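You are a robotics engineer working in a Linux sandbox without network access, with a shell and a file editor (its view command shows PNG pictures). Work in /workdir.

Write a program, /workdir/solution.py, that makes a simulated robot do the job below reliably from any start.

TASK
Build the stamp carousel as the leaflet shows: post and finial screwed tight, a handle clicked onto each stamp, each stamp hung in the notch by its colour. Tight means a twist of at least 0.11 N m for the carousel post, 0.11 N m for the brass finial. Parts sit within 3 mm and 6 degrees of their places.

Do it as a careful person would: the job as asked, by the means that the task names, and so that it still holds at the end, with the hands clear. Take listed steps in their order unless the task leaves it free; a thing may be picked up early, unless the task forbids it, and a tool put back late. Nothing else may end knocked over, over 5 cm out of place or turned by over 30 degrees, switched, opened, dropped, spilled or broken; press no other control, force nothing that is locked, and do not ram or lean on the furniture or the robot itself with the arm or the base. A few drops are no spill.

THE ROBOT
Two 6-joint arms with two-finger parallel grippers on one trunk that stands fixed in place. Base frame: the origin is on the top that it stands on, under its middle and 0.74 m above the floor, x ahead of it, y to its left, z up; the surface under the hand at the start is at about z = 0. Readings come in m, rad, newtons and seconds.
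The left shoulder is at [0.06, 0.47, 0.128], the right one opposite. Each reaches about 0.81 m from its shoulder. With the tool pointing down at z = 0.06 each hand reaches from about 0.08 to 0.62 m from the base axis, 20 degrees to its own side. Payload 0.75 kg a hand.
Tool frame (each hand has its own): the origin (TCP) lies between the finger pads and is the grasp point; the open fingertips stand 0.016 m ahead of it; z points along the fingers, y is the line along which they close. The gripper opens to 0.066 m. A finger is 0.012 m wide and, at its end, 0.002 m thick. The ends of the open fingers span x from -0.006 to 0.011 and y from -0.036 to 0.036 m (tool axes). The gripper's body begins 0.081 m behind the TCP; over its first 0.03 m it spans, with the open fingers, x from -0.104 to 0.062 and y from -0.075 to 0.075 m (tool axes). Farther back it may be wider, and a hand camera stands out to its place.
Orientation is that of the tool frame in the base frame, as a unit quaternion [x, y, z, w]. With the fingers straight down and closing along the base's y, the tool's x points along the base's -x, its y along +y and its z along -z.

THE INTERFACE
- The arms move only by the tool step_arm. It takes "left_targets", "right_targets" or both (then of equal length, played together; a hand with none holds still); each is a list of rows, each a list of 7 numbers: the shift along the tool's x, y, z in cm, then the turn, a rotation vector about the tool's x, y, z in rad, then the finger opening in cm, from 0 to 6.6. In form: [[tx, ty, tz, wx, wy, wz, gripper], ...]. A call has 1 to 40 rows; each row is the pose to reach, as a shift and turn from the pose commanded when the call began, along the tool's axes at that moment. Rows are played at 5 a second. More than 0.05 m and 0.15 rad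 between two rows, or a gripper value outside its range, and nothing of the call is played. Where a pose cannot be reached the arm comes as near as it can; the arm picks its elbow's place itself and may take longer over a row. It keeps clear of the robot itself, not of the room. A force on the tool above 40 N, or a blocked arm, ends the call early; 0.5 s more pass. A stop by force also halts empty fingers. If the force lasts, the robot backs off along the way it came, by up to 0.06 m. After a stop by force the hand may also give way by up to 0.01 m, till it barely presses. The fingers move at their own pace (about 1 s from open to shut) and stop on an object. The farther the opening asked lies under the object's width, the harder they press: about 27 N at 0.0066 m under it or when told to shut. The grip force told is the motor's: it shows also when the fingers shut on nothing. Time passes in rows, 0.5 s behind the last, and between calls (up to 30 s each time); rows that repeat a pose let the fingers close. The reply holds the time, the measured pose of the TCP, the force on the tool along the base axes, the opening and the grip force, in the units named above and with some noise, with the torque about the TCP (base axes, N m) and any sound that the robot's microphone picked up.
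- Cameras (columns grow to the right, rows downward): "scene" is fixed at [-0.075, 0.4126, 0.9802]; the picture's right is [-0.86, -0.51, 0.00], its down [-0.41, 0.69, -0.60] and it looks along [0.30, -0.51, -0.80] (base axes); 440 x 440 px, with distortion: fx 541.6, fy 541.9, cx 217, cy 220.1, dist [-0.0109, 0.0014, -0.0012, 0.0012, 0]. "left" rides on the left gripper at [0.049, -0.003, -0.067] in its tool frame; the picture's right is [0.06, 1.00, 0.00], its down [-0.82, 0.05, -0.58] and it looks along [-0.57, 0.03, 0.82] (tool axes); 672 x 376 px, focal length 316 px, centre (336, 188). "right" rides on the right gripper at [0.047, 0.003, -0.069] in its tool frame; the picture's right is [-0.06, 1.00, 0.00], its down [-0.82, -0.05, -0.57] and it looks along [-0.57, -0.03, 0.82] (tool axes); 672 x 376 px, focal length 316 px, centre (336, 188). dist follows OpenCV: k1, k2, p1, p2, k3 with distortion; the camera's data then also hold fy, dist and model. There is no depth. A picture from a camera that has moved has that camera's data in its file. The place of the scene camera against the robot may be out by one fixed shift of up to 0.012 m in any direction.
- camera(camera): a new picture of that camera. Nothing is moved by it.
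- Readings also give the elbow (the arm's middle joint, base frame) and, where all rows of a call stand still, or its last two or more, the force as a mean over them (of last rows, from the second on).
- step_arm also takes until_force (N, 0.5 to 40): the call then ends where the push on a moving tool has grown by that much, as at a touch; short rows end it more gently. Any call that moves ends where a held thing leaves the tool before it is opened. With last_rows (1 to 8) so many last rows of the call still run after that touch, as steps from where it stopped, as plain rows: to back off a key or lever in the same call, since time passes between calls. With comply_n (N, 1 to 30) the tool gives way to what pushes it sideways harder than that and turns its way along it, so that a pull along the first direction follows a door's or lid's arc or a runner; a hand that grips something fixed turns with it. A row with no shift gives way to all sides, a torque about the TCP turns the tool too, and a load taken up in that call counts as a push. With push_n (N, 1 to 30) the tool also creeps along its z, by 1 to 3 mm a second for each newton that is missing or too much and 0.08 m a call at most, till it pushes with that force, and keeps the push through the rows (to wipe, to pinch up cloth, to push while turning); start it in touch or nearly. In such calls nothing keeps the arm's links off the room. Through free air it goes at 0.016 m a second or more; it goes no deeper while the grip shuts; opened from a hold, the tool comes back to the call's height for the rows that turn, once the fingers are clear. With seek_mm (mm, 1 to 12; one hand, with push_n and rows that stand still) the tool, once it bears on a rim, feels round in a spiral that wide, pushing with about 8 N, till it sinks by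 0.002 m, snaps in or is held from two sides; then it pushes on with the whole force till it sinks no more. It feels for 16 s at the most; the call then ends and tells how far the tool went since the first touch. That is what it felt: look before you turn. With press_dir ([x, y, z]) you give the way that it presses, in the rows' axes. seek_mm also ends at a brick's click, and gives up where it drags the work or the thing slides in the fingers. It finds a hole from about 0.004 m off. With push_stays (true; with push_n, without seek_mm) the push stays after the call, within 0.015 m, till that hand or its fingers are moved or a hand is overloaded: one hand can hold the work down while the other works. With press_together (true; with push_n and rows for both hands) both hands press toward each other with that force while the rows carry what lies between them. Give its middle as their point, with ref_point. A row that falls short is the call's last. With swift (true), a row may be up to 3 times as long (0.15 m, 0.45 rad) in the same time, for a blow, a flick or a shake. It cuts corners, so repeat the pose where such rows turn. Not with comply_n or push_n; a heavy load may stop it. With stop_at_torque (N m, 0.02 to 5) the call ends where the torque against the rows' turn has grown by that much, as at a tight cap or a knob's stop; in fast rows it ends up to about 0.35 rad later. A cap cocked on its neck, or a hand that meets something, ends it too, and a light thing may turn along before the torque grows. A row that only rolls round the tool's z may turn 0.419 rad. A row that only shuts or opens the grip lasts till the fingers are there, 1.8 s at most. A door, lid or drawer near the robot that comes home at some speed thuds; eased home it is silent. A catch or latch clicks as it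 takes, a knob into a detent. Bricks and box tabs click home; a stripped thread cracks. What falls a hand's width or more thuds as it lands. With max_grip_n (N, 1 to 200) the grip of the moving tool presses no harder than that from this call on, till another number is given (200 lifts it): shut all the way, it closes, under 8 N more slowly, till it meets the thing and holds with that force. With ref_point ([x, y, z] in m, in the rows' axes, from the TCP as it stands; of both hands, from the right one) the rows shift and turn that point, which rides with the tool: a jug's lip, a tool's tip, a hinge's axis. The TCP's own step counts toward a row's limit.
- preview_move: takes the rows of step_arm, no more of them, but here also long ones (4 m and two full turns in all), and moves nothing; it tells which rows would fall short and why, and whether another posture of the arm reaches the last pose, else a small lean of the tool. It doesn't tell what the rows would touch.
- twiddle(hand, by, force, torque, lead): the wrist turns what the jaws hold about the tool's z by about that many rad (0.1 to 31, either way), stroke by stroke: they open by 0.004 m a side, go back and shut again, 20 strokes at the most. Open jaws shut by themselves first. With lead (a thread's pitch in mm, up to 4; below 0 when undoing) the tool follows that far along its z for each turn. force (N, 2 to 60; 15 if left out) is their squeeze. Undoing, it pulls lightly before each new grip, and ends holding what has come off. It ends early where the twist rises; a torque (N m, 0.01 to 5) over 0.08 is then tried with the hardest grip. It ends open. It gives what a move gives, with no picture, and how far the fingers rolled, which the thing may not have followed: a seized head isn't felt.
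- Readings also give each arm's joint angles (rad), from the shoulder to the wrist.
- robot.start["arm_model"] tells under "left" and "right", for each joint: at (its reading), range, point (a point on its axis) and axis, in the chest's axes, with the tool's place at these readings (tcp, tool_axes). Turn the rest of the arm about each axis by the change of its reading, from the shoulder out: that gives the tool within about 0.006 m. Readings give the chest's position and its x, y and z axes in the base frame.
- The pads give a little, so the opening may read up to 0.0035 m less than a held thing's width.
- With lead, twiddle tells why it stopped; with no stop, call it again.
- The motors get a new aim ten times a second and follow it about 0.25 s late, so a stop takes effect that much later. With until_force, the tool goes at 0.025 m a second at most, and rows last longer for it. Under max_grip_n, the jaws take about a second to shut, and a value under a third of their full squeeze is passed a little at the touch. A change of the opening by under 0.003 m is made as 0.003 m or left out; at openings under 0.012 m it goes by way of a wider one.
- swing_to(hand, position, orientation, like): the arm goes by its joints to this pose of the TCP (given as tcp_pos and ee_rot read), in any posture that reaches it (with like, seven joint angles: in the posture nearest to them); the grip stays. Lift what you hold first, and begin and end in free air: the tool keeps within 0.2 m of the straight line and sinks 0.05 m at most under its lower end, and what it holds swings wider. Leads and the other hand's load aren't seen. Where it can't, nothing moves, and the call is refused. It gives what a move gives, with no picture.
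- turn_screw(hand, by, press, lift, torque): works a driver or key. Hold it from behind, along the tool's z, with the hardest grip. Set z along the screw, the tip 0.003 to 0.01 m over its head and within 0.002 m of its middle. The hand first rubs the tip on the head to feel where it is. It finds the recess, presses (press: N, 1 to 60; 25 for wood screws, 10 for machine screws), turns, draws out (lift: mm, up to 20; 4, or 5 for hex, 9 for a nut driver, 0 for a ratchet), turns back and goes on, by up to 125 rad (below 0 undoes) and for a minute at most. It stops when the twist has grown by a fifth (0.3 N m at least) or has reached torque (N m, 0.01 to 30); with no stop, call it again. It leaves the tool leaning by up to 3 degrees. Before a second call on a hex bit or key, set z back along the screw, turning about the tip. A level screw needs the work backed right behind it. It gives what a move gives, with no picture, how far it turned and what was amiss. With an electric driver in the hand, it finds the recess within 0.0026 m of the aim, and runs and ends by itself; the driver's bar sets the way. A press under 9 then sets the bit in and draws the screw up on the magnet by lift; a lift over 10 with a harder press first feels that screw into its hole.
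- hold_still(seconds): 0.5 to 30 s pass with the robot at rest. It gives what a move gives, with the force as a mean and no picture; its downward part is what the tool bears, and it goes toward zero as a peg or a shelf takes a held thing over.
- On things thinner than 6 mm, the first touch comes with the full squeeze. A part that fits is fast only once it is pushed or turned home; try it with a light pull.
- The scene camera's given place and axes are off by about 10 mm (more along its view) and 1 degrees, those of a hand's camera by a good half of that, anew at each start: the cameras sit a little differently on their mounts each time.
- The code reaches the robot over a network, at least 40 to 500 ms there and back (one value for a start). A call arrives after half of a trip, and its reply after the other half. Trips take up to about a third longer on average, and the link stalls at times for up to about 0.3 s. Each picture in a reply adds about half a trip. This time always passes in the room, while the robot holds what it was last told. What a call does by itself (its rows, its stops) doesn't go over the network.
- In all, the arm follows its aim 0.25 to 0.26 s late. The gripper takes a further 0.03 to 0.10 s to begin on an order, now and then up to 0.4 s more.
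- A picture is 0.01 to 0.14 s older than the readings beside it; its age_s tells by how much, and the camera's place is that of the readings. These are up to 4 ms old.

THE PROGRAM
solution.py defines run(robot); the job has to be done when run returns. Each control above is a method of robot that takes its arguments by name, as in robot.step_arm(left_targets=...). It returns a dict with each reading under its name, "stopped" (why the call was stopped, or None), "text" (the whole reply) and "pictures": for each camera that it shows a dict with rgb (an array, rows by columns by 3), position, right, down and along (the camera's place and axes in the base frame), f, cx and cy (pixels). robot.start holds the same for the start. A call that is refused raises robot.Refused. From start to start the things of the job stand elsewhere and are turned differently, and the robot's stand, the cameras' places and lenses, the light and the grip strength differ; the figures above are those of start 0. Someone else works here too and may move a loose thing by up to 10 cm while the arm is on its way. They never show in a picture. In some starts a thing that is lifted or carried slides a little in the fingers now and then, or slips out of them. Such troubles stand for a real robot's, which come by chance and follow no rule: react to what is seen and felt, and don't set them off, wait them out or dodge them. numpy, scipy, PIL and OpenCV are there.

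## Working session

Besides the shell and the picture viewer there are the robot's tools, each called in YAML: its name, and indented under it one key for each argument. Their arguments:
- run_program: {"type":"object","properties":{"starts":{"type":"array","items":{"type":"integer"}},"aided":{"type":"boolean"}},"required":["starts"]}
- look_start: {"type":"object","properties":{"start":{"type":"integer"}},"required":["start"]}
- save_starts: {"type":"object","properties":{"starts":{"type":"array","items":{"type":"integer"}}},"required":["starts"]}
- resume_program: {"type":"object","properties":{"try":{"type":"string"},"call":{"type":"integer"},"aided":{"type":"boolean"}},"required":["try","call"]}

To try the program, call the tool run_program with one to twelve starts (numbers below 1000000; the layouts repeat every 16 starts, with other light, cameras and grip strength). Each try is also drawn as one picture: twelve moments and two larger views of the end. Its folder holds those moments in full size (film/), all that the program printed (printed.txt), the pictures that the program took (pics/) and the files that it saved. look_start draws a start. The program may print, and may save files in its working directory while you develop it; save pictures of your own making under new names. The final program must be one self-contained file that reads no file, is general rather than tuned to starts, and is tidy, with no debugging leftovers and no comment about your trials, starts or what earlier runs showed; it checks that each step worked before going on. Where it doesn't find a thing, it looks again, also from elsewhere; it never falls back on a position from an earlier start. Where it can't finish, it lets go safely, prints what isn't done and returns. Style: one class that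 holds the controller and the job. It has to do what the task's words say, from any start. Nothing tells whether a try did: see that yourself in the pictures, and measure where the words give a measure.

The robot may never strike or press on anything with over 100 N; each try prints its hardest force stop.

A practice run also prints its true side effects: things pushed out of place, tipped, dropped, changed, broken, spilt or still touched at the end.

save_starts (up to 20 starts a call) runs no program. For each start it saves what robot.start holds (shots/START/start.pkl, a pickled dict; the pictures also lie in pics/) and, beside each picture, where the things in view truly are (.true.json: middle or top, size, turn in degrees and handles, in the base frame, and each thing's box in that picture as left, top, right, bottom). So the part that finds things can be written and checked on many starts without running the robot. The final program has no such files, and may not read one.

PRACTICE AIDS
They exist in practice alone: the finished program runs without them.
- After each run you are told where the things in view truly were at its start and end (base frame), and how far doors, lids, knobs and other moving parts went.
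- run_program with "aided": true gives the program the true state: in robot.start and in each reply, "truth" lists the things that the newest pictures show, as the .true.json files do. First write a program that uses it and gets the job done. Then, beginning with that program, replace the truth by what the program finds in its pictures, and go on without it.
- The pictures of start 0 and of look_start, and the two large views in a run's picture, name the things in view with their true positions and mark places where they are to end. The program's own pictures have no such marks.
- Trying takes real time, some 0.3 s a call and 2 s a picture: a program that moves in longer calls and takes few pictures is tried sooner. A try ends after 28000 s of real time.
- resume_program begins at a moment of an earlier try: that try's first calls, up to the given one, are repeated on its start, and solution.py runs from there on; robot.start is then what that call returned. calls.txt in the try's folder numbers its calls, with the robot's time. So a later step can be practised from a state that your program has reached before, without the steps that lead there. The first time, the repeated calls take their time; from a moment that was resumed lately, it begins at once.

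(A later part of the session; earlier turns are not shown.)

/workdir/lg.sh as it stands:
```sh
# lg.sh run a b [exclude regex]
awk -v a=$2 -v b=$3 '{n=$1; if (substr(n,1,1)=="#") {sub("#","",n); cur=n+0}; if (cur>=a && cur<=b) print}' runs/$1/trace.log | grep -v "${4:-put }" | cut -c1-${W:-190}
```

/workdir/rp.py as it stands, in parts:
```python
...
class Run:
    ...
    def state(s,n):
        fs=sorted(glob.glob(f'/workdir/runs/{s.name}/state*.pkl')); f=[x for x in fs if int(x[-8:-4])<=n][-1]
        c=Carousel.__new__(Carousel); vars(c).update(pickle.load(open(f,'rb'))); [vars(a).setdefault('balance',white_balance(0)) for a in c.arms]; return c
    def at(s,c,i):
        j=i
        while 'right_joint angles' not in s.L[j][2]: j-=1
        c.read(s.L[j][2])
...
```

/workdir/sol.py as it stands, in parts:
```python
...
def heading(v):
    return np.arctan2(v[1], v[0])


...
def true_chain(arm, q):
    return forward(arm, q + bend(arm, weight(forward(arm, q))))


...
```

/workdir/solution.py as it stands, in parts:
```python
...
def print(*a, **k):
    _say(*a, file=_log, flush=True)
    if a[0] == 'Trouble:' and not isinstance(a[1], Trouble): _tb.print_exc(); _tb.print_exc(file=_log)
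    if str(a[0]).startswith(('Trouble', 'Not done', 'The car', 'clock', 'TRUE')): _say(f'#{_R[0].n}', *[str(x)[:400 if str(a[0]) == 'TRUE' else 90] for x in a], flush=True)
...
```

```bash
cd /workdir && cat src/m_job.py src/i_plan.py
```

```text
    # ---- the job

    def survey(self):
        views = self.tour()
        self.map_room(views)
        for view in views:
            view.image = view.free = None

    def clear_foot(self):
        """Moves away the loose parts that could not be reached under the wheel; and the foot, if it stands out of reach."""
        small, self.site = [self.post, self.finial] + self.blocks + self.handles, None
        if not self.suits(self.foot.o * FLAT):
            cells = CELLS[::5, ::5].reshape(-1, 3)
            cells = cells[self.room_at(cells, self.scene(self.foot, *small)) > .08]
            prices = norm(cells - self.foot.o) + sum(.02 * (norm(cells - thing.o) < .12) for thing in small)
            self.site = next((site for site in cells[np.argsort(prices)] if self.suits(site, .12)), None)
        for thing in small:
            least = .145 if thing.kind == 'handle' else .115 if thing is not self.post else .09 * (self.site is not None)
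            if thing.spot and norm((core_of(thing) - (self.foot.o if self.site is None else self.site)) * FLAT) < least:
                self.relocate([thing])
        if self.site is not None:
            self.relocate([self.foot])
            self.site = None

    def screw_on(self, thing):
        """Post or finial."""
        arm, (_, rest, home) = self.right, FITS[thing.kind]
        self.need(self.anchor, thing)
        if thing.seat is None:
            if thing is self.post:
                self.clear_foot()
            self.fetch([thing])
            self.insert(self.anchor)
            arm.held = None
            self.seat(thing, UP * rest)
            self.bear_down(arm)
        else:
            self.use(arm)
            arm.opening = OPEN
            self.go(arm, thing.o * FLAT + UP * (top_of(thing) + .035), facing(heading(thing.o - arm.shoulder)))
        self.screw(thing)
        self.seat(thing, UP * home)
        self.release(arm, .05, thing)
        found = self.refit(self.keep(self.snap(arm)), thing, .009, (12, 8, 5, 3, 2))
        if plain(found, .7) and found.o[2] > rest - .001:
            raise Trouble(f'the {thing.kind} has not gone down its thread')
        thing.done = True

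    def put_wheel_on(self):
        arm = self.right
        self.need(self.anchor, self.wheel)
        if self.wheel.seat is None:
            self.use(arm)
            arm.opening = OPEN
            self.go(arm, *self.grip_over(hold_of('wheel'), self.foot))
            view = self.keep(self.snap(arm))
            post = self.spot(view, self.post)
            tip = (post.o + post.a * .1 - view.eye) @ view.R
            self.fetch([self.wheel])
            place_camera(view)
            self.thread_wheel(view.eye + view.R @ tip, view.chain.R)
            self.release(arm, .05)
            self.seat(self.wheel, UP * FITS['wheel'][2])
            self.spot(self.keep(self.snap(arm)), self.wheel)
        self.wheel.done = True

    def handle_of(self, block):
        return next((handle for handle in self.handles if handle.block is block), None)

    def make_stamp(self, block):
        """Stands a handle on a block."""
        arm = self.right
        for _ in range(3):
            over = Record(o=block.o + UP * BLOCK_TOP, a=UP)
            if upright(block) and block.o[2] < .005 and self.best_grip(arm, hold_of('handle'), over, self.scene(block), 1.6):
                break
            self.relocate([block])
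        loose = [handle for handle in self.handles if handle.known and not handle.block]
        if not loose:
            raise Trouble('no handle can be found')
        self.fetch(loose)
        handle = arm.held.thing
        self.insert(block)
        place = self.release(arm, .04)
        handle.block, block.done = block, False
        self.put(handle, place.o * FLAT + UP * BLOCK_TOP)

    def check_notches(self, view):
        """Sees how well the hung stamps sit, as far as this picture shows them."""
        shift = self.spot(view, self.wheel).o - self.wheel.o
        for handle in self.handles:
            found = handle.seat is not None and self.refit(view, handle, .008, (10, 6, 3, 2))
            if found and found.shown > .6:
                miss = (core_of(found) - shift - core_of(handle)) * FLAT
                handle.done = found.score > .5 and norm(miss) < .0022 and norm(found.a[:2]) < .07

    def inspect(self):
        """Looks down on the wheel from two sides."""
        arm = self.right
        self.need(self.wheel)
        self.use(arm)
        arm.opening = OPEN
        for toward in heading(self.wheel.o - arm.shoulder) + np.array([-1.2, 1.2]):
            self.go(arm, self.wheel.o * FLAT - level(toward) * .04 + UP * .2, facing(toward, -.15))
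            self.check_notches(self.keep(self.snap(arm)))

    def hang(self, handle):
        """Takes a stamp by its head, slides it into the notch of its colour and lets it down; or rights one that sits badly."""
        arm, scene, options = self.right, self.scene(handle, handle.block), []
        for hold in (hold_of('handle', lean) for lean in np.radians([0, 15, -15, 28, -28])):
            give = self.notch_grip(handle, hold)
            take = give if handle.seat is not None else upright(handle) and self.best_grip(arm, hold, handle, scene, 4)
            if take and give:
                options.append((take.cost + give.cost + 2 * abs(hold.lean), take, give))
        if not options and handle.seat is None:
            return self.relocate([handle])
        if not options:
            raise Trouble('the notch is out of reach')
        _, take, give = min(options, key=lambda option: option[0])
        if handle.seat is None:
            self.pick(take)
            give = self.notch_grip(handle, arm.held) or give
            self.go(arm, give.p, give.R)
        else:
            take.p, take.place = take.p + handle.o - take.place.o, handle
            self.pick(take, .005)
        self.slide_in(handle)
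        self.lower_held(arm, NOTCH[2] - .002)
        self.release(arm, .04)
        self.seat(handle, notch_of(handle.block.kind))
        self.check_notches(self.keep(self.snap(arm)))

    def add_stamp(self, block):
        for _ in range(6):
            self.need(self.wheel, block)
            handle = self.handle_of(block)
            if not handle:
                self.make_stamp(block)
            elif handle.done:
                return
            elif upright(handle) and not block.done:
                self.click(handle)
            else:
                self.hang(handle)
        raise Trouble(f'the {block.kind} stamp is not hung yet')

    def free_hands(self):
        """Backs both hands out of what they were doing, and empties them."""
        for arm in self.arms:
            if arm.held:
                self.grip(arm, 0)
                retreat, arm.held.retreat = arm.held.retreat, None
                if retreat:
                    self.line(arm, *retreat, .01)
                self.set_down(arm, True)
            elif not arm.parked:
                self.grip(arm, max(arm.opening, arm.width + .012))
                self.rise(arm, .04)

    def attempt(self, step, tries=6):
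        """Does a step. After any trouble the hands are freed and the table is looked over before anything else is done."""
        for count in range(min(tries, self.patience)):
            self.whim = level(2.4 * count) * (.4 if count else 0)
            try:
                if self.shaken:
                    self.free_hands()
                    if self.views:
                        self.review()
                self.shaken = False
                step()
                return True
            except Exception as trouble:
                print('Trouble:', trouble)
                self.shaken, self.patience = True, self.patience - 1
        return False

    def withdraw(self):
        """Empties the hands and takes them clear, whatever has happened."""
        for count in range(5):
            try:
                for arm in self.arms:
                    if arm.held and count > 2:
                        self.release(arm, OPEN)
                if self.shaken:
                    self.free_hands()
                for arm in self.arms:
                    self.park(arm)
                return
            except Exception as trouble:
                print('Trouble:', trouble)
                self.shaken = True

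    def build(self):
        """The leaflet's steps in their order."""
        frame = self.survey, partial(self.screw_on, self.post), self.put_wheel_on, partial(self.screw_on, self.finial)
        if all(self.attempt(step) for step in frame):
            for _ in range(3):
                if self.attempt(self.inspect) and all(handle.done for handle in self.handles):
                    break
                for block in self.blocks:
                    self.attempt(partial(self.add_stamp, block))

    def run(self):
        self.build()
        self.withdraw()
        undone = [f'the {thing.kind}' for thing in self.parts[1:4] if not thing.done]
        undone += [f'the {block.kind} stamp' for block in self.blocks if not any(h.done and h.block is block for h in self.handles)]
        print('Not done: ' + ', '.join(undone) if undone else 'The carousel is built.')


def run(robot):
    Carousel(robot).run()
    # ---- planning

    def scene(self, *ignored):
        pegs = [(*(board.centre + board.axes @ peg), *UP, .0035, .008) for board in self.boards for peg in BOARD_PEGS]
        return np.r_[solids_of(thing for thing in self.parts if not among(thing, ignored)), ROBOT, np.reshape(pegs, (-1, 8))]

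    def load(self, arm):
        """The parts in a hand, in the tool's frame."""
        hold = arm.held
        return [] if not hold else [hold, block_of(hold, hold.thing.block.kind)] if hold.thing.block else [hold]

    def gaps(self, scene, chain, balls):
        """The room between the arm and the parts, the table, the clutter, the leaflets and the board."""
        forearm = np.linspace(chain.points[2], chain.points[3], 8)
        points, radii = np.r_[chain.p + balls[:, :3] @ chain.R.T, forearm], np.r_[balls[:, 3], [.04] * 8]
        low = (points[:, 2] - radii).min()
        tops = np.maximum(scene[:, 2], scene[:, 2] + scene[:, 5] * scene[:, 7]) + scene[:, 6] * np.hypot(scene[:, 3], scene[:, 4])
        found = [solid_distance(points, scene[tops > low - .03]), 1.5 * points[:, 2],
                 np.hypot(sample(self.clutter, cell_of(points)), np.maximum(points[:, 2] - CLUTTER_TOP, 0))]
        return np.array([(distance - radii).min() for distance in found + [box_distance(points, box) for box in self.leaflets + self.boards]])

    def crowding(self, scene, chain, opening):
        gaps = self.gaps(scene, chain, hand_balls(round(opening * 1000)))
        return np.inf if gaps.min() < self.least_gap else 3 * (np.maximum(1 - gaps / .008, 0) ** 2).sum()

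    def squeezed(self, plan, *arguments):
        """What a planner comes up with, if need be with less room round the hand than is wished for."""
        for self.least_gap in (.0015, -.001, -.004):
            result = plan(*arguments)
            if result:
                break
        self.least_gap = .0015
        return result

    def best_grip(self, arm, hold, place, scene, bound=np.inf, via=UP * .035, toward=0 * UP, roll=None):
        """The best pose in which the hand has this hold on a part at this place, or None. The arm must also reach the pose shifted
        by via; the camera is to look toward the given direction, and the last joint is to stand near roll."""
        _, first = bring(hold, place.o, place.a, np.eye(3))
        R = Rotation.from_rotvec(np.outer(np.arange(36) * np.pi / 18, place.a)).as_matrix() @ first
        p = place.o - R @ hold.o
        q, shifted = inverse(arm, p, R), inverse(arm, p + via, R)
        costs = (hold.price + (strain(arm, q, R) + strain(arm, shifted, R)) / 2 + .06 * abs(q[:, 5] - (roll or arm.q[5]))
                 + norm(toward) + R[..., 0] @ (toward + self.whim))
        usable = (R[:, 2, 2] < -.35) & (abs(R[:, 2, 1]) < .6) & (np.minimum(q, shifted)[:, 4] > .35) & (abs(q[:, 5]) < 2.8)
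        costs, best = np.where(usable & np.isfinite(costs), costs, np.inf), None
        for i in np.argsort(costs):
            for play, price in ((.013, 0), (.006, .7)):
                if costs[i] + price < bound:
                    opening = PARTS[hold.kind].width[1] + play + .01 * abs(hold.skew)
                    cost = costs[i] + price + self.crowding(scene, forward(arm, q[i]), opening)
                    if cost < bound:
                        best, bound = Record(arm=arm, hold=hold, place=place, p=p[i], R=R[i], opening=opening, cost=cost), cost
        return best

    def top_grip(self, thing, bound=np.inf):
        return self.best_grip(self.right, hold_of(thing.kind), thing, self.scene(thing, thing.block), bound)

    def suits(self, site, radius=.1):
        """Whether the right arm can work on a carousel that stands here: over its axis, and this far out all round it."""
        places = [(site + UP * height, (0,)) for height in (.026, .095)]
        places += [(site + level(angle) * radius + UP * NOTCH[2], (0, .26, -.26)) for angle in np.arange(12) * np.pi / 6]
        return all(any(self.best_grip(self.right, hold_of('handle', lean), Record(o=origin, a=UP), ROBOT, 3) for lean in leans)
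                   for origin, leans in places)

    def room_at(self, cells, scene):
        return np.min([solid_distance(cells + UP * .005, scene), sample(self.unknown, cell_of(cells))]
                      + [box_distance(cells, box) for box in self.boards + self.leaflets], axis=0)

    def free_places(self, kind, height, standing, scene):
        """Ways for a part to stand or lie on the mat with room round it, each with a price for how well they suit the right arm."""
        cells, site = CELLS[::5, ::5].reshape(-1, 3), self.foot.o * FLAT if self.site is None else self.site
        if kind == 'foot':
            return [Record(kind=kind, o=site, a=UP, price=0)]
        room = self.room_at(cells, scene) - max(PARTS[kind].core[0] - .018, 0)
        from_foot, reach = norm(cells - site) - .06 * (kind == 'wheel'), norm(cells[:, :2] - self.right.shoulder[:2])
        prices = (3 * np.maximum(1 - room / .06, 0) ** 2 + 25 * np.maximum(reach - .46, 0) + 25 * np.maximum(.24 - reach, 0)
                  + 30 * np.maximum(.17 - from_foot, 0) + 20 * np.maximum(.2 - norm(cells), 0) + 2 * norm(cells - [.28, -.12, 0]))
        usable = (room > (.028 if standing else .04)) & (from_foot > .125) & (reach < .66) & (cells[:, 0] > .1)
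        chosen, places, model = np.zeros((0, 3)), [], PARTS[kind]
        for i in np.argsort(prices):
            if usable[i] and len(chosen) < 50 and (norm(chosen - cells[i]) > .035).all():
                chosen = np.r_[chosen, cells[i:i + 1]]
                if standing:
                    poses, leans = [(cells[i] + UP * height, UP)], [0]
                else:
                    tilt, leans = np.radians(96) if height else [tilt for _, tilt in model.rests if tilt][0], np.radians([52, -52])
                    axes = [level(yaw) * np.sin(tilt) + UP * np.cos(tilt) for yaw in np.arange(8) * np.pi / 4]
                    poses = [(cells[i] + UP * max(model.core[0], .0125) - axis * (model.core[1] - [.015, .015, 0]), axis) for axis in axes]
                for origin, axis in poses:
                    place = Record(kind=kind, o=origin, a=axis)
                    grips = [self.best_grip(self.right, hold_of(kind, lean), place, scene, 3) for lean in leans]
                    place.price = prices[i] + min([grip.cost for grip in grips if grip] + [7])
                    places.append(place)
        return sorted(places, key=lambda place: place.price)

    def best_place(self, arm, hold, places, scene, bound=14.):
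        best = None
        for place in places:
            grip = place.price < bound and self.best_grip(arm, hold, place, scene, bound - place.price)
            if grip:
                grip.cost += place.price
                best, bound = grip, grip.cost
        return best

    def best_move(self, things):
        """The cheapest way to take one of these like things and set it down where the right arm can go on with it: the grip,
        and the places that are free for it. None if there is no way."""
        kind, height, options = things[0].kind, BLOCK_TOP if things[0].block else 0, []
        for thing in things:
            scene = self.scene(thing, thing.block)
            holds = ([(lean, 0, 0) for lean in (0, 15, -15, 28, -28, 40, -40)] if upright(thing) else
                     [(lean * sign, skew, shallow) for lean in (45, 52, 59, 66, 78, 90, 105, 120, 135) for sign in (1, -1)
                      for skew in (0, .35, -.35) for shallow in (0, .003)])
            for arm in self.arms:
                for lean, skew, shallow in holds:
                    grip = self.best_grip(arm, hold_of(kind, np.radians(lean), skew, shallow), thing, scene, 16)
                    if grip:
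                        cost = grip.cost + .5 * (arm is self.left)
                        options += [(cost, grip, True)] * (abs(lean) < 70) + [(cost + 4, grip, False)] * (not upright(thing))
        scene = self.scene(*things, things[0].block) if len(things) == 1 else self.scene()
        places, prices, best, bound = {}, {}, None, np.inf
        for cost, grip, standing in sorted(options, key=lambda option: option[0]):
            if cost + .6 >= bound:
                break
            if standing not in places:
                places[standing] = self.free_places(kind, height, standing, scene)
            key = grip.arm.name, grip.hold.lean, standing
            if key not in prices:
                place = self.best_place(grip.arm, hold_of(kind, grip.hold.lean), places[standing], scene, min(14, bound - cost))
                prices[key] = place.cost if place else np.inf
            if cost + prices[key] < bound:
                best, bound = (grip, standing), cost + prices[key]
        return best
```

```bash
cd /workdir && cat trace.txt | head -80; bash lg.sh 033_start35 640 830 "press\|check_seat\|settle" | head -150
```

```text
# ======== development trace (not part of the final program)
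import pickle as _pk, time as _tm, traceback as _tb
_log = open('trace.log', 'w'); _say = print
def print(*a, **k):
    _say(*a, file=_log, flush=True)
    if a[0] == 'Trouble:' and not isinstance(a[1], Trouble): _tb.print_exc(); _tb.print_exc(file=_log)
    if str(a[0]).startswith(('Trouble', 'Not done', 'The car', 'clock', 'TRUE')): _say(f'#{_R[0].n}', *[str(x)[:400 if str(a[0]) == 'TRUE' else 90] for x in a], flush=True)
_R = []
np.set_printoptions(precision=1, suppress=True, linewidth=250, sign=' ')
class _Rec:
    def __init__(s, robot):
        s.r = robot; s.start = robot.start; s.Refused = robot.Refused; s.f = open('log.pkl', 'wb'); s.n = 0; s.truth = []; s.dump('start', {}, robot.start); _R.append(s)
    def dump(s, n, k, r):
        r = dict(r); pics = {}
        for key, p in (r.get('pictures') or {}).items():
            p = dict(p); p['png'] = cv2.imencode('.png', p.pop('rgb')[:, :, ::-1])[1].tobytes(); pics[key] = p
        r['pictures'] = pics; _pk.dump((n, k, r), s.f); s.f.flush()
    def __getattr__(s, name):
        def call(**kw):
            s.n += 1; r = getattr(s.r, name)(**kw); s.dump(name, kw, r); s.truth = r.get('truth') or s.truth
            if name != 'camera':
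                t = r['text'].split('chest axes')[-1].split('\n')[1:] + [l for l in r['text'].split('\n') if 'out of reach' in l]; t = [l for l in t if not l.startswith('truth') and not l.startswith('stops so far')]
                if t: print(f'      #{s.n} TEXT', ' / '.join(t)[:330])
            return r
        return call
_depth = [0]
def _t(x):
    if isinstance(x, np.ndarray): return str(x * 1e3) if x.shape == (3,) else ''
    if isinstance(x, (float, np.floating)): return f'{x * 1e3:.1f}'
    if isinstance(x, list): return '[' + ','.join(_t(y) for y in x) + ']'
    if hasattr(x, 'image'): return ''
    if hasattr(x, 'shoulder'): return x.name[0].upper()
    if hasattr(x, 'hold'): return f'{x.arm.name[0].upper()} {_t(x.place)} lean{np.degrees(x.hold.lean):.0f} skew{x.hold.skew} price{x.hold.price:.1f} c{x.cost:.1f} open{x.opening * 1e3:.0f}'
    if hasattr(x, 'kind'): return f'{x.kind}{x.o * 1e3}' + (f'a{x.a * 100}' if x.a[2] < .9995 else '') + (f's{x.score:.2f}/{x.shown:.1f}' if hasattr(x, 'score') else '')
    return '' if x is None else str(x)
def _wrap(name, before, after=None):
    f = getattr(Carousel, name)
    def g(self, *a, **k):
        head = lambda: f"{'  ' * _depth[0]}#{self.robot.n} t{self.reply['clock']:.0f} {name} " + ' '.join(_t(x) for x in a)
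        if before:
            print(head(), flush=True)
        _depth[0] += 1
        try: r = f(self, *a, **k)
        finally: _depth[0] -= 1
        if after: print(head(), '->', after(self, a, r), flush=True)
        return r
    setattr(Carousel, name, g)
def _ckpt(name):
    f = getattr(Carousel, name)
    def g(self, *a):
        _pk.dump({k: v for k, v in vars(self).items() if k != 'robot'}, open(f'state{self.robot.n:04d}.pkl', 'wb')); return f(self, *a)
    setattr(Carousel, name, g)
_res = lambda c, a, r: _t(r)
for _n in 'survey clear_foot screw_on put_wheel_on make_stamp hang add_stamp free_hands review click screw tighten insert thread_wheel slide_in relocate place_held wiggle let_go pick inspect forget check_seat'.split(): _wrap(_n, True)
for _n in 'spot lower settle release'.split(): _wrap(_n, False, _res)
_wrap('measure_hold', False, lambda c, a, r: f'{_t(r)} in hand {(a[0].arm.held.o + a[0].arm.held.a * PARTS[r.kind].grasp[0]) * 1e3} w{a[0].arm.width * 1e3:.1f} {"" if a[0].arm.held.seen else "UNSEEN"}')
_wrap('put', False, lambda c, a, r: '')
def _true(c):
    T = c.robot.truth; w = [t for t in T if 'wheel' in t['name']]; out = []
    for k, colour in enumerate(COLOURS):
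        for t in T:
            if w and t['name'] == colour + ' stamp block' and t['centre'][2] > .04:
                d = (np.subtract(t['centre'], w[0]['centre'])) @ rot_z(np.radians(w[0]['yaw'] - 90 + 60 * k)) * 1e3
                out.append(f"{colour[:3]} r{d[0]:.0f} t{d[1]:.0f} z{d[2]:.0f} tilt{t.get('tilt')}")
    return '; '.join(out)
_wrap('check_notches', False, lambda c, a, r: f'yaw {np.degrees(c.wheel_yaw):.1f} ' + ' '.join(f"{h.block.kind[:3]}:{int(h.done)}" + (f"{_t(Record(kind='', o=(core_of(f) - core_of(h)) * FLAT, a=f.a, score=f.score, shown=f.shown))}" if f else '') for h in c.handles if h.seat is not None for f in [c.refit(a[0], h, .008, (10, 6, 3, 2))]) + ' TRUE ' + _true(c))
_wrap('roll', False, lambda c, a, r: f"q5 {a[0].q[5]:.2f} tq {c.reply['right_torque'][2]} {true_chain(a[0], a[0].q).p * 1e3} F{c.reply['right_contact_force']} w{a[0].width * 1e3:.1f}")
_wrap('press', False, lambda c, a, r: f"{true_chain(a[0], a[0].q).p * 1e3} F{c.reply[a[0].name + '_contact_force']}")
for _n in 'screw_on put_wheel_on inspect make_stamp hang click free_hands'.split(): _ckpt(_n)
def run(robot):
    c = Carousel.__new__(Carousel) if RESUME else Carousel(_Rec(robot)); t0 = _tm.process_time()
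    if RESUME: c.robot = _Rec(robot)
    try:
        if RESUME:
            vars(c).update(_pk.load(open(RESUME, 'rb'))); [vars(a).setdefault('balance', white_balance(0)) for a in c.arms]; c.read(robot.start)
        exec(SCRIPT)
    except Exception: _tb.print_exc(); _tb.print_exc(file=_log)
    if robot.start.get('truth'): c.robot.camera(camera='scene'); print('TRUE', _true(c))
      #640 t1059 measure_hold  -> handle[ 175.7 -139.5   38. ] in hand [ 4.6  0.1  9.1] w23.2 
      #640 t1059 spot  blue[ 176.  -139.9   -0. ] -> blue[ 176.  -139.4    0.1]s0.88/0.6
      #642 t1061 measure_hold  -> handle[ 175.9 -138.8   33.7] in hand [ 4.6  0.1  9. ] w23.2 
      #642 t1061 spot  blue[ 176.  -139.9   -0. ] -> blue[ 176.3 -139.2    0.1]s0.91/0.6
      #646 t1067 lower R 72.0 -> 1.2
      #647 t1067 measure_hold  -> handle[ 175.7 -138.6   21.1] in hand [ 4.8  0.1  8.8] w23.2 
    #650 t1071 release R 40.0 -> handle[ 175.7 -138.6   21.1]
    #650 t1071 put handle[ 175.7 -138.6   19.7] [ 175.7 -138.6   19.7] -> 
  #650 t1071 click handle[ 175.7 -138.6   19.7]
    #652 t1073 spot  handle[ 175.9 -138.4   19.7] -> handle[ 175.8 -138.4   20. ]s0.90/1.0
    #656 t1079 lower R 90.7 -> 1.7
      #659 TEXT heard: snap
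  #661 t1086 hang handle[ 175.9 -138.4   19.7]
    #661 t1086 pick R handle[ 175.9 -138.4   19.7] lean0 skew0.0 price0.0 c-0.4 open40
      #663 t1087 spot  handle[ 176.2 -138.2   19.7] -> handle[ 176.  -137.8   19.2]s0.93/1.6
      #667 t1094 forget handle[   -0.    -0. -1000.]
      #669 t1096 measure_hold  -> handle[ 176.6 -136.2   45.3] in hand [ 1.5  0.2  8.4] w23.2 
    #670 t1102 slide_in handle[   -0.    -0. -1000.]
      #671 t1102 measure_hold  -> handle[397.3 -93.8  75.5] in hand [ 2.1  0.2  7.8] w23.2 
      #671 t1102 spot  wheel[ 352.8 -181.4   96. ] -> wheel[ 352.8 -182.2   96.3]s0.96/1.8
      #673 t1104 measure_hold  -> handle[ 391.3 -104.5   75.4] in hand [ 2.1  0.2  7.8] w23.2 
      #673 t1104 spot  wheel[ 352.8 -181.4   96. ] -> wheel[ 352.9 -182.1   96.8]s0.90/2.3
      #675 t1106 measure_hold  -> handle[ 383.6 -119.1   75.1] in hand [ 2.1  0.1  7.7] w23.2 
      #675 t1106 spot  wheel[ 352.8 -181.4   96. ] -> wheel[ 352.7 -182.5   96.8]s0.93/2.6
      #677 t1108 measure_hold  -> handle[ 377.5 -131.    74.6] in hand [ 1.9 -0.1  7.8] w23.2 
      #677 t1108 spot  wheel[ 352.8 -181.4   96. ] -> wheel[ 352.6 -182.3   96.4]s0.61/2.3
    #679 t1113 lower R 115.8 -> 0.7
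    #682 t1117 release R 40.0 -> handle[ 377.7 -130.5   65.5]
      #683 t1117 spot  wheel[ 352.8 -181.4   96. ] -> wheel[ 347.5 -178.2   95.5]s0.89/3.8
    #683 t1117 check_notches  -> yaw -131.8 gre:1[-4.3  1.6 -0. ]s0.68/0.2 blu:0[-0.7  3.8  0. ]s0.28/0.9 red:1[-5.5  2.6 -0. ]s1.00/0.3 yel:1 TRUE red r57 t-0 z-46 tilt0; yel r57 t0 z-47 ti
  #683 t1117 hang handle[ 391.5 -138.1   66.8]
    #683 t1117 pick R handle[ 391.5 -138.1   66.8] lean0 skew0.0 price0.0 c-0.1 open40 5.0
      #685 t1119 spot  handle[ 391.5 -138.1   66.8] -> handle[ 385.5 -135.1   65.2]s0.98/0.8
      #687 t1121 spot  handle[ 391.5 -138.1   66.8] -> handle[ 384.8 -134.7   65.8]s0.89/0.8
      #691 t1127 forget handle[   -0.    -0. -1000.]
    #692 t1129 slide_in handle[   -0.    -0. -1000.]
      #693 t1129 measure_hold  -> handle[ 386.3 -135.9   70.7] in hand [ 3.7 -0.1  8.8] w23.2 
      #693 t1129 spot  wheel[ 352.8 -181.4   96. ] -> wheel[ 347.8 -178.4   95.8]s0.74/2.6
    #695 t1133 lower R 116.8 -> -0.3
    #698 t1137 release R 40.0 -> handle[ 386.8 -135.4   64.5]
      #699 t1137 spot  wheel[ 352.8 -181.4   96. ] -> wheel[ 347.5 -177.1   96.1]s0.56/3.6
    #699 t1137 check_notches  -> yaw -133.1 gre:1[-2.7  1.5 -0. ]s0.13/0.4 blu:0[-1.5  2.7  0. ]s0.52/1.0 red:1[-1.5 -0.1  0. ]s0.21/0.2 yel:1 TRUE red r57 t-0 z-46 tilt1; yel r57 t0 z-47 ti
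  #699 t1137 hang handle[ 392.4 -139.    66.8]
    #699 t1137 pick R handle[ 392.4 -139.    66.8] lean0 skew0.0 price0.0 c-0.1 open40 5.0
      #701 t1140 spot  handle[ 392.4 -139.    66.8] -> handle[ 388.2 -136.    66.5]s0.54/1.0
      #703 t1142 spot  handle[ 392.4 -139.    66.8] -> handle[ 387.3 -135.7   66.1]s0.98/0.8
      #706 t1147 forget handle[   -0.    -0. -1000.]
    #707 t1148 slide_in handle[   -0.    -0. -1000.]
      #708 t1148 measure_hold  -> handle[ 387.3 -136.6   70.4] in hand [ 3.8 -0.1  8.9] w23.2 
Trouble: the wheel is not where it was
#708 t1148 free_hands 
  #709 t1151 place_held R True
    #711 t1158 measure_hold  -> handle[ 180.5 -133.4   40.3]a[-13.8 -14.   98.1] in hand [  3.8   0.1  10.5] w23.2 
    #714 t1164 lower R 71.9 -> 2.2
    #717 t1168 release R 40.0 -> handle[ 176.  -137.4   19.9]
    #717 t1168 put handle[ 176.  -137.4   19.7] [ 176.  -137.4   19.7] [    0.     0.  1000.] -> 
#718 t1168 review 
#752 t1229 add_stamp blue[ 175.7 -138.3    0.2]
  #752 t1229 hang handle[ 175.7 -138.3   19.9]
    #752 t1229 pick R handle[ 175.7 -138.3   19.9] lean0 skew0.0 price0.0 c-0.3 open40
      #754 t1234 spot  handle[ 175.7 -138.4   19.8] -> handle[ 175.5 -138.9   19.3]s0.96/1.6
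      #759 t1242 forget handle[   -0.    -0. -1000.]
      #761 t1244 measure_hold  -> handle[ 176.2 -137.2   45.1] in hand [ 3.2  0.1  7.6] w23.2 
      #762 TEXT stopped in row 21 (right hand): the force on the tool passed its limit at 43 N (the readings are from after the stop); the commanded pose is now the measured one
Trouble: the right arm was stopped: stopped in row 21 (right hand): the force on the tool passed its limit at 43 N (the readings are from after the stop); the commanded pose is now the measu
#762 t1250 free_hands 
  #763 t1251 place_held R True
    #765 t1258 measure_hold  -> handle[ 164.  -160.5   51.1]a[ 25.   50.6  82.6] in hand [ 0.8  0.3  0. ] w22.0 
    #767 t1263 measure_hold  -> handle[ 174.8 -140.8   39.4] in hand [ 0.8  0.3  0.2] w22.0 
    #770 t1268 lower R 61.5 -> 1.7
    #773 t1272 release R 40.0 -> handle[ 174.7 -137.9   19.4]
    #773 t1272 put handle[ 174.7 -137.9   19.7] [ 174.7 -137.9   19.7] [    0.     0.  1000.] -> 
#774 t1272 review 
  #808 t1335 forget pink[ 474.3 -156.9   -0.3]
#808 t1335 add_stamp blue[ 175.4 -139.8    0.4]
  #808 t1335 hang handle[ 175.4 -139.8   20.1]
    #808 t1335 pick R handle[ 175.4 -139.8   20.1] lean0 skew0.0 price0.0 c-0.3 open40
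      #810 t1341 spot  handle[ 175.6 -139.6   20.3] -> handle[ 175.4 -139.2   20.1]s0.97/1.6
      #814 t1347 forget handle[   -0.    -0. -1000.]
      #816 t1349 measure_hold  -> handle[ 174.8 -138.    45.4] in hand [ 2.4  0.1  8.4] w23.2 
      #817 TEXT stopped in row 36 (right hand): the force on the tool passed its limit at 40 N (the readings are from after the stop); the commanded pose is now the measured one
Trouble: the right arm was stopped: stopped in row 36 (right hand): the force on the tool passed its limit at 40 N (the readings are from after the stop); the commanded pose is now the measu
#817 t1358 free_hands 
  #818 t1359 place_held R True
    #821 t1371 measure_hold  -> handle[ 202.5 -141.4   64.4]a[-69.6   1.7  71.8] in hand [ 0.6  0.2 -5.2] w19.8 
    #823 t1378 measure_hold  -> handle[ 428.8 -338.    39. ] in hand [ 0.5  0.2 -5.1] w19.8 
    #826 t1383 lower R 57.7 -> -0.1
    #829 t1388 release R 40.0 -> handle[ 429.1 -335.7   17.6]
    #829 t1388 put handle[ 429.1 -335.7   19.7] [ 429.1 -335.7   19.7] [    0.     0.  1000.] -> 
#830 t1388 review 
```

```bash
cd /workdir && cat rp.py h1.py cs.py; ls runs/033_start35 | head -30
```

```text
"""offline look at a run: R=Run('026_start0'); c=R.state(99); v=R.view(c,108)"""
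import pickle,glob,dev
from sol import *
import sol
from dbg import crop,sheet
np.set_printoptions(precision=1,suppress=True,linewidth=220)
class Run:
    def __init__(s,name):
        s.name=name; s.L=[]
        with open(f'/workdir/runs/{name}/log.pkl','rb') as f:
            while True:
                try: s.L.append(pickle.load(f))
                except Exception: break
    def state(s,n):
        fs=sorted(glob.glob(f'/workdir/runs/{s.name}/state*.pkl')); f=[x for x in fs if int(x[-8:-4])<=n][-1]
        c=Carousel.__new__(Carousel); vars(c).update(pickle.load(open(f,'rb'))); [vars(a).setdefault('balance',white_balance(0)) for a in c.arms]; return c
    def at(s,c,i):
        j=i
        while 'right_joint angles' not in s.L[j][2]: j-=1
        c.read(s.L[j][2])
    def view(s,c,i):
        n,k,r=s.L[i]; assert n=='camera',n
        s.at(c,i); import copy; r=dev.unpack(copy.deepcopy(r)); c.robot=Record(camera=lambda camera:r)
        return c.snap(c.left if k['camera']=='left' else c.right)
    def truth(s,i,name):
        while True:
            t=[t for t in s.L[i][2].get('truth',[]) if name in t['name']]
            if t: return t
            i-=1
def draw(view,things,solids=np.zeros((0,8)),text='',reach=3,scale=1):
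    im=cv2.resize(view.image,None,fx=scale,fy=scale,interpolation=cv2.INTER_CUBIC); free=cv2.resize(view.free,None,fx=scale,fy=scale)
    im[(free==0)&(np.indices(free.shape).sum(0)%8==0)]=(255,255,0)
    for th in things:
        P,N=outline(PARTS[th.kind].profile,th.o,th.a,view.eye,.003); u=project(view,P); n=unit((N@view.R)[:,:2]); sh=in_view(view,u)&~hidden(P,view.eye,solids)
        off,con,inn=edges(view,u,n,PARTS[th.kind].paint,reach)
        for p,e,s,c in zip(u*scale+(scale-1)/2,(u+n*off[:,None])*scale+(scale-1)/2,sh,con):
            if s: cv2.circle(im,tuple(int(i) for i in p.round()),1,(255,0,255),-1); cv2.circle(im,tuple(int(i) for i in e.round()),1,(0,255,255) if c>.5 else (0,0,255),-1)
    im=im[::-1,::-1].copy(); cv2.putText(im,text,(2,12),0,.42,(255,255,255),3); cv2.putText(im,text,(2,12),0,.42,(0,0,0),1); return im
from rp import *
import sys
ims=[]
for spec in sys.argv[2:]:
    run,n,name=spec.split(':'); R=Run(run if '_' in run else '029_start'+run); n=int(n)
    c=R.state(n)
    for i in ([n] if R.L[n][0]=='camera' else []):
        v=R.view(c,i); T=[t for t in R.L[i][2].get('truth',[]) if name in t['name']]
        T.sort(key=lambda t:norm(np.subtract(t['centre'],v.chain.p)))
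        print(spec,(v.chain.p*1e3),[(np.round(np.array(t['centre'])*1e3),t.get('tilt'),t.get('yaw')) for t in T[:1]])
        ims.append(cv2.resize(draw(v,[],text=spec),None,fx=.66,fy=.66,interpolation=cv2.INTER_AREA))
sheet(ims,int(sys.argv[1]))
import sys,types,pickle,glob
from rp import *
sys.modules.setdefault('old',sol)
def cases(pattern='026*'):
    for f in sorted(glob.glob(f'/tmp/cases_{pattern}.pkl')):
        for d in pickle.load(open(f,'rb')):
            d.setdefault('run',f[11:-4]); yield d
def view_of(d):
    v=Record(**d['view']); v.image=cv2.imdecode(v.png,1); v.free=cv2.imdecode(v.freepng,0); return v
def holder(d):
    c=Carousel.__new__(Carousel); v=view_of(d)
    h=Record(**vars(d['last'])); h.first=Record(**vars(d['first'])); h.thing=Record(block=d['block'] and Record(kind=d['block'])); v.arm=Record(held=h,name=v.hand); return c,v
def truth_near(d,name,p):
    T=[t for t in d['truth'] if name in t['name']]
    return min(T,key=lambda t:norm(np.subtract(t['centre'],p))) if T else None
calls.txt
film
film.png
log.pkl
pics
printed.txt
solution.py
state0034.pkl
state0101.pkl
state0134.pkl
state0243.pkl
state0247.pkl
state0310.pkl
state0323.pkl
state0345.pkl
state0398.pkl
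state0409.pkl
state0431.pkl
state0490.pkl
state0501.pkl
state0526.pkl
state0569.pkl
state0614.pkl
state0650.pkl
state0661.pkl
state0683.pkl
state0699.pkl
state0708.pkl
state0752.pkl
state0762.pkl
```

```bash
cd /workdir && export OMP_NUM_THREADS=1 OPENBLAS_NUM_THREADS=1; python3 h1.py 3 033_start35:671:wheel 033_start35:675:wheel 033_start35:677:wheel 033_start35:683:wheel 033_start35:693:wheel 033_start35:699:wheel 033_start35:708:wheel 033_start35:711:wheel 033_start35:765:wheel; W=330 bash lg.sh 033_start35 600 640 "press\|check_seat\|settle" | head -40
```

```text
033_start35:671:wheel [395.7 -94.4 126.5] [(array([ 356., -180.,  108.]), 1, -27.0)]
033_start35:675:wheel [ 381.6 -120.   125.9] [(array([ 356., -180.,  108.]), 1, -26.0)]
033_start35:677:wheel [ 375.6 -132.   125.6] [(array([ 356., -180.,  108.]), 1, -26.0)]
033_start35:683:wheel [ 377.9 -132.   155.6] [(array([ 351., -176.,  108.]), 0, -42.0)]
033_start35:693:wheel [ 383.3 -137.3  122.8] [(array([ 351., -176.,  108.]), 1, -43.0)]
033_start35:699:wheel [ 383.5 -138.8  154.7] [(array([ 349., -174.,  108.]), 1, -47.0)]
033_start35:708:wheel [ 384.6 -138.   122.5] [(array([ 349., -174.,  108.]), 1, -47.0)]
033_start35:711:wheel [ 171.5 -142.    93.2] [(array([ 426., -108.,  114.]), 6, -149.0)]
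033_start35:765:wheel [ 175.4 -138.1   86.7] [(array([ 426., -109.,  113.]), 6, -149.0)]
  #614 t1020 forget blue[ 168.2 -175.    -0. ]
    #614 t1020 forget handle[ 410.7 -178.    66.8]
    #614 t1020 forget handle[ 326.8 -233.2   66.8]
    #614 t1020 forget handle[ 384.7 -229.8   66.8]
  #614 t1020 put blue[ 117.2 -254.8    0. ] [ 117.2 -254.8   -0.2] [  -0.6   -0.1 1000. ] -> 
#614 t1020 add_stamp blue[ 117.2 -254.8    0. ]
  #614 t1020 make_stamp blue[ 117.2 -254.8    0. ]
    #614 t1020 relocate [blue[ 117.2 -254.8    0. ]]
      #614 t1020 pick R blue[ 117.2 -254.8    0. ] lean-15 skew0 price0.0 c0.3 open50
        #616 t1026 spot  blue[ 117.5 -254.5   -0. ] -> blue[ 117.2 -254.4   -0.7]s0.98/0.7
        #619 t1031 forget blue[   -0.    -0. -1000.]
      #620 t1033 place_held R True
        #622 t1035 measure_hold  -> blue[ 175.5 -139.6   19.3] in hand [ 3.3  0.2  9.6] w34.6 
        #625 t1040 lower R 19.6 -> 1.1
        #628 t1044 release R 50.0 -> blue[ 174.9 -139.9   -0.9]
        #628 t1044 put blue[ 174.9 -139.9    0. ] [ 174.9 -139.9    0. ] [    0.     0.  1000.] -> 
    #629 t1044 pick R handle[ 190.6 -245.3    0.1] lean0 skew0.0 price0.0 c-0.4 open40
      #631 t1046 spot  handle[ 190.5 -245.1    0.1] -> handle[ 190.3 -244.5    0.1]s0.95/1.0
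      #635 t1053 forget handle[   -0.    -0. -1000.]
    #636 t1054 insert blue[ 176.  -139.9   -0. ]
      #638 t1057 measure_hold  -> handle[ 174.7 -140.1   45.6] in hand [ 4.5  0.   9.2] w23.2 
      #638 t1057 spot  blue[ 176.  -139.9   -0. ] -> blue[ 175.9 -139.4    0.1]s0.95/0.6
      #640 t1059 measure_hold  -> handle[ 175.7 -139.5   38. ] in hand [ 4.6  0.1  9.1] w23.2 
      #640 t1059 spot  blue[ 176.  -139.9   -0. ] -> blue[ 176.  -139.4    0.1]s0.88/0.6
```

View /workdir/v/m.png

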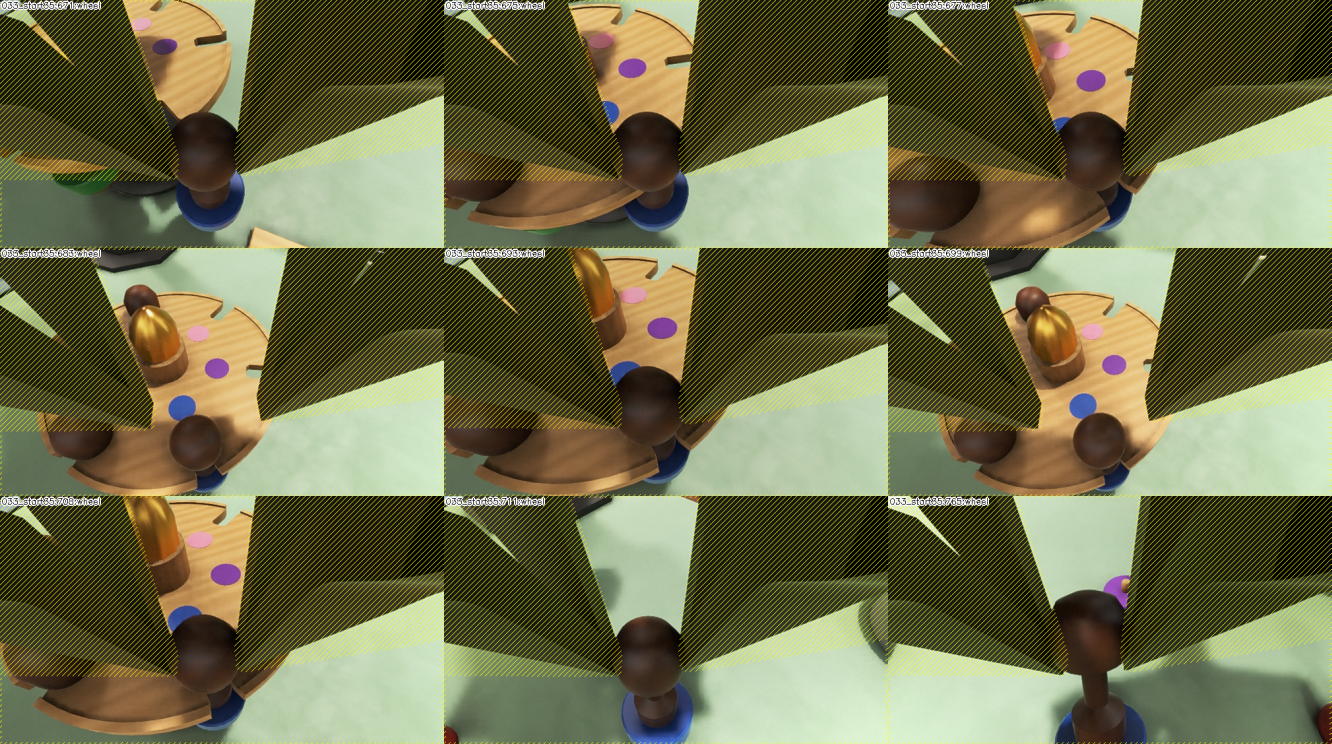

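```bash
cd /workdir && export OMP_NUM_THREADS=1 OPENBLAS_NUM_THREADS=1; W=250 bash lg.sh 033_start35 677 683 "XXX"; W=250 bash lg.sh 033_start35 717 753 "XXX" | head -30; cat > q1.py <<'E'
from rp import *
R=Run('033_start35'); c=R.state(661)
for i in range(675,684):
    n,k,r=R.L[i]
    if n=='step_arm':
        R.at(c,i); ch=true_chain(c.right,c.right.q)
        print(i,ch.p*1e3,'hdg',np.degrees(heading(-ch.R[:,0])),'z',ch.R[:,2]*100,r['right_contact_force'],r['right_grip_width'],[(np.round(np.array(t['centre'])*1e3),t['yaw']) for t in r.get('truth',[]) if 'wheel' in t['name']])
for n in (708,752,762):
    c=R.state(n); print(n,c.wheel.o*1e3,c.wheel.known,c.wheel.spot is not None,c.anchor.kind,np.degrees(c.wheel_yaw))
E
python3 q1.py
```

```text
      #677 t1108 measure_hold  -> handle[ 377.5 -131.    74.6] in hand [ 1.9 -0.1  7.8] w23.2 
      #677 t1108 spot  wheel[ 352.8 -181.4   96. ] -> wheel[ 352.6 -182.3   96.4]s0.61/2.3
    #679 t1113 lower R 115.8 -> 0.7
      #680 t1114 press R 0 -> [ 376.1 -131.7  116.5] F[0.3, 0.1, 1.1]
    #682 t1117 release R 40.0 -> handle[ 377.7 -130.5   65.5]
      #683 t1117 spot  wheel[ 352.8 -181.4   96. ] -> wheel[ 347.5 -178.2   95.5]s0.89/3.8
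    #683 t1117 check_notches  -> yaw -131.8 gre:1[-4.3  1.6 -0. ]s0.68/0.2 blu:0[-0.7  3.8  0. ]s0.28/0.9 red:1[-5.5  2.6 -0. ]s1.00/0.3 yel:1 TRUE red r57 t-0 z-46 tilt0; yel r57 t0 z-47 tilt0; gre r58 t1 z-47 tilt0; blu r58 t1 z-46 tilt0
  #683 t1117 hang handle[ 391.5 -138.1   66.8]
    #683 t1117 pick R handle[ 391.5 -138.1   66.8] lean0 skew0.0 price0.0 c-0.1 open40 5.0
    #717 t1168 release R 40.0 -> handle[ 176.  -137.4   19.9]
    #717 t1168 put handle[ 176.  -137.4   19.7] [ 176.  -137.4   19.7] [    0.     0.  1000.] -> 
#718 t1168 review 
#752 t1229 add_stamp blue[ 175.7 -138.3    0.2]
  #752 t1229 hang handle[ 175.7 -138.3   19.9]
    #752 t1229 pick R handle[ 175.7 -138.3   19.9] lean0 skew0.0 price0.0 c-0.3 open40
676 [ 375.6 -132.   125.6] hdg -152.91132713502887 z [   0.6    1.  -100. ] [4.5, 5.1, 0.1] 0.0232 [(array([ 356., -180.,  108.]), -26.0)]
678 [ 375.7 -132.   120.5] hdg -152.76625953266495 z [   0.2    1.2 -100. ] [0.6, 1.6, 1.5] 0.0232 [(array([ 356., -180.,  108.]), -26.0)]
679 [ 375.9 -131.6  116.5] hdg -152.75871015428743 z [   0.3    1.3 -100. ] [-0.5, -0.8, 2.6] 0.0232 [(array([ 356., -180.,  108.]), -26.0)]
680 [ 376.1 -131.7  116.5] hdg -152.71011256322214 z [   0.5    1.2 -100. ] [0.3, 0.1, 1.1] 0.0232 [(array([ 356., -180.,  108.]), -26.0)]
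681 [ 379.7 -135.8  116.9] hdg -152.97953953101523 z [   0.6    0.9 -100. ] [0.8, -1.9, 3.6] 0.0395 [(array([ 351., -175.,  108.]), -41.0)]
682 [ 377.9 -132.   155.6] hdg -152.75931517073323 z [   0.3    1.9 -100. ] [0.3, 0.2, -2.6] 0.0399 [(array([ 351., -176.,  108.]), -42.0)]
708 [ 352.8 -181.4   96. ] True False wheel -133.0817439818511
752 [ 352.8 -181.4   96. ] True False wheel -133.0817439818511
762 [ 352.8 -181.4   96. ] True False wheel -133.0817439818511
```

```bash
cd /workdir && export OMP_NUM_THREADS=1 OPENBLAS_NUM_THREADS=1; W=250 bash lg.sh 033_start39 395 445 "press\|check_seat\|settle" | tail -32; echo; W=200 bash lg.sh 033_start39 545 562 "press\|check_seat\|settle" | tail; echo; W=200 bash lg.sh 033_start41 30 76 "press\|check_seat\|settle\| put " | tail -22; echo;  W=300 bash lg.sh 033_start36 125 139 "press\|check_seat\|settle" | tail -12
```

```text
    #395 t499 spot  handle[ 213.3    7.2   19.7] -> handle[ 213.7    7.1   19.3]s0.97/1.0
    #401 t506 lower R 90.7 -> 1.6
      #404 TEXT heard: snap
  #406 t512 hang handle[ 213.3    7.2   19.7]
    #406 t512 pick R handle[ 213.3    7.2   19.7] lean0 skew0.0 price0.0 c0.2 open40
      #408 t513 spot  handle[ 213.1    7.2   19.6] -> handle[ 213.7    7.1   18.8]s0.95/1.6
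      #412 t518 forget handle[   -0.    -0. -1000.]
      #414 t519 measure_hold  -> handle[ 214.1    7.    45.6] in hand [ 2.6  0.1  9.3] w23.2 
    #415 t525 slide_in handle[   -0.    -0. -1000.]
      #416 t525 measure_hold  -> handle[ 327.9 -246.    71.6] in hand [ 2.5  0.1  9.1] w23.2 
      #416 t525 spot  wheel[ 331.1 -146.1   96. ] -> wheel[ 331.5 -144.7   96.5]s0.96/4.6
      #418 t527 measure_hold  -> handle[ 327.9 -233.4   72.8] in hand [ 2.5  0.   9.1] w23.2 
      #418 t527 spot  wheel[ 331.1 -146.1   96. ] -> wheel[ 331.4 -144.4   96.7]s0.84/4.0
      #420 t528 measure_hold  -> handle[ 327.7 -229.6   74.2] in hand [ 2.6  0.   9. ] w23.2 
      #420 t528 spot  wheel[ 331.1 -146.1   96. ] -> wheel[ 331.2 -144.6   96.6]s0.84/3.8
      #422 t530 measure_hold  -> handle[ 327.2 -212.8   75. ] in hand [ 2.6 -0.   9.1] w23.2 
      #422 t530 spot  wheel[ 331.1 -146.1   96. ] -> wheel[ 331.4 -145.1   97.4]s0.82/2.5
      #424 t531 measure_hold  -> handle[ 329.  -202.2   75. ] in hand [ 2.5  0.1  9.2] w23.2 
      #424 t531 spot  wheel[ 331.1 -146.1   96. ] -> wheel[ 331.2 -145.1   96. ]s0.83/1.1
    #428 t537 lower R 117.2 -> 0.9
    #431 t540 release R 40.0 -> handle[ 329.8 -201.9   65.7]
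      #432 t540 spot  wheel[ 331.1 -146.1   96. ] -> wheel[ 330.9 -145.4   96.8]s0.91/5.2
    #432 t540 check_notches  -> yaw -148.9 yel:1[-0.6  1.9 -0. ]s1.00/0.8 red:1 TRUE red r56 t0 z-47 tilt1; yel r56 t1 z-47 tilt1
#432 t540 add_stamp green[346.3 -30.9  -0.1]
  #432 t540 make_stamp green[346.3 -30.9  -0.1]
    #432 t540 relocate [handle[ 450.9  190.1    9.2]a[ 95.4 -28.8   8.3],handle[ 366.   139.2   10.1]a[-33.7 -94.    5.6],handle[482.2 -82.5   8.9]a[ 80.   59.5   8.4],handle[424.3 -45.3   9.5]a[99.7 -0.8  7.5]]
      #432 t540 pick L handle[ 366.   139.2   10.1]a[-33.7 -94.    5.6] lean-45 skew0 price0.0 c0.4 open40
        #435 t551 spot  handle[ 366.1  139.2   10.3]a[-33.6 -94.    5.1] -> handle[ 366.   139.3   11.1]a[-33.2 -94.3   2.5]s0.97/1.0
      #436 TEXT stopped in row 4 (left hand): the force on the tool passed its limit at 52 N (the readings are from after the stop); the commanded pose is now the measured one
Trouble: the left arm was stopped: stopped in row 4 (left hand): the force on the tool passed its limit at 52 N (the readings are from after the stop); the commanded pose is now the measured one
#436 t552 free_hands 
#438 t555 review 

      #556 t699 spot  wheel[ 331.1 -146.1   96. ] -> wheel[ 331.1 -145.3   96.5]s0.89/5.0
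    #556 t699 check_notches  -> yaw -147.5 yel:1 red:1 gre:1[-1.5  0.9 -0. ]s0.91/0.7 TRUE red r57 t-1 z-47 tilt1; yel r57 t1 z-47 tilt1; gre r56 t1 z-47 tilt1
#556 t699 add_stamp blue[428.9 -72.9  -0.1]
  #556 t699 make_stamp blue[428.9 -72.9  -0.1]
    #556 t699 relocate [handle[ 450.8  190.     9.3]a[ 95.4 -28.8   8.4],handle[482.2 -82.3   8.9]a[ 80.1  59.3   8.3],handle[424.1 -45.1   9.5]a[99.7 -0.6  7.8]]
      #556 t699 pick L handle[ 450.8  190.     9.3]a[ 95.4 -28.8   8.4] lean-66 skew0 price0.0 c1.3 open40
        #559 t707 spot  handle[ 451.   189.7    9.5]a[ 95.4 -28.7   8. ] -> handle[ 450.7  189.4   11.1]a[ 95.8 -28.2   5.8]s0.91/1.0
Trouble: the left arm cannot reach along a line
#559 t707 free_hands 
#561 t710 review 

#34 t49 screw_on post[ 125.5 -199.3    0. ]
  #34 t49 clear_foot 
    #34 t49 relocate [handle[332.3 -19.8  17.1]a[-50.2  85.6  12.5]]
      #34 t49 pick R handle[332.3 -19.8  17.1]a[-50.2  85.6  12.5] lean-66 skew0 price0.0 c2.8 open40
        #36 t64 spot  handle[332.6 -19.3  18.2]a[-49.9  86.1   9.7] -> handle[332.2 -19.4  20. ]a[-49.3  86.9   4.5]s0.75/0.8
Trouble: the right arm cannot reach along a line
#36 t64 free_hands 
#38 t67 review 
#72 t118 screw_on post[ 125.7 -199.1   -0. ]
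  #72 t118 clear_foot 
    #72 t118 relocate [handle[332.2 -19.5  18.7]a[-49.9  86.2   9.1]]
      #72 t118 pick R handle[332.2 -19.5  18.7]a[-49.9  86.2   9.1] lean-66 skew0 price0.0 c2.1 open40
        #74 t126 spot  handle[332.2 -19.5  18.5]a[-49.9  86.1   9.6] -> handle[331.8 -19.6  19.5]a[-49.3  86.8   5.6]s0.85/0.9
Trouble: the right arm cannot reach along a line
#74 t126 free_hands 
#75 t128 review 

    #128 t192 lower R 110.4 -> 10.7
    #129 t192 measure_hold  -> wheel[ 251.2 -158.7   96.9] in hand [ 3.3  0.   7.3] w29.2 
  #132 t198 release R 50.0 -> wheel[ 251.2 -158.7   96.9]
  #132 t198 put wheel[ 252.  -158.9   96. ] [ 252.  -158.9   96. ] -> 
  #133 t198 spot  wheel[ 252.  -158.9   96. ] -> wheel[ 251.1 -158.6   97. ]s0.90/5.9
#133 t198 screw_on finial[ 197.6 -362.7    0. ]
  #133 t198 pick R finial[ 197.6 -362.7    0. ] lean0 skew0.0 price0.0 c1.7 open39
    #135 t202 spot  finial[ 197.6 -362.5    0. ] -> finial[ 197.5 -362.5    0.2]s0.98/1.0
      #138 TEXT right hand out of reach, approached as far as the arm can: row 3 (row 3: the arm would meet the robot's body; short by 0.01 m and 0.0 rad)
Trouble: the right arm was stopped: out of reach
#138 t206 free_hands 
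```

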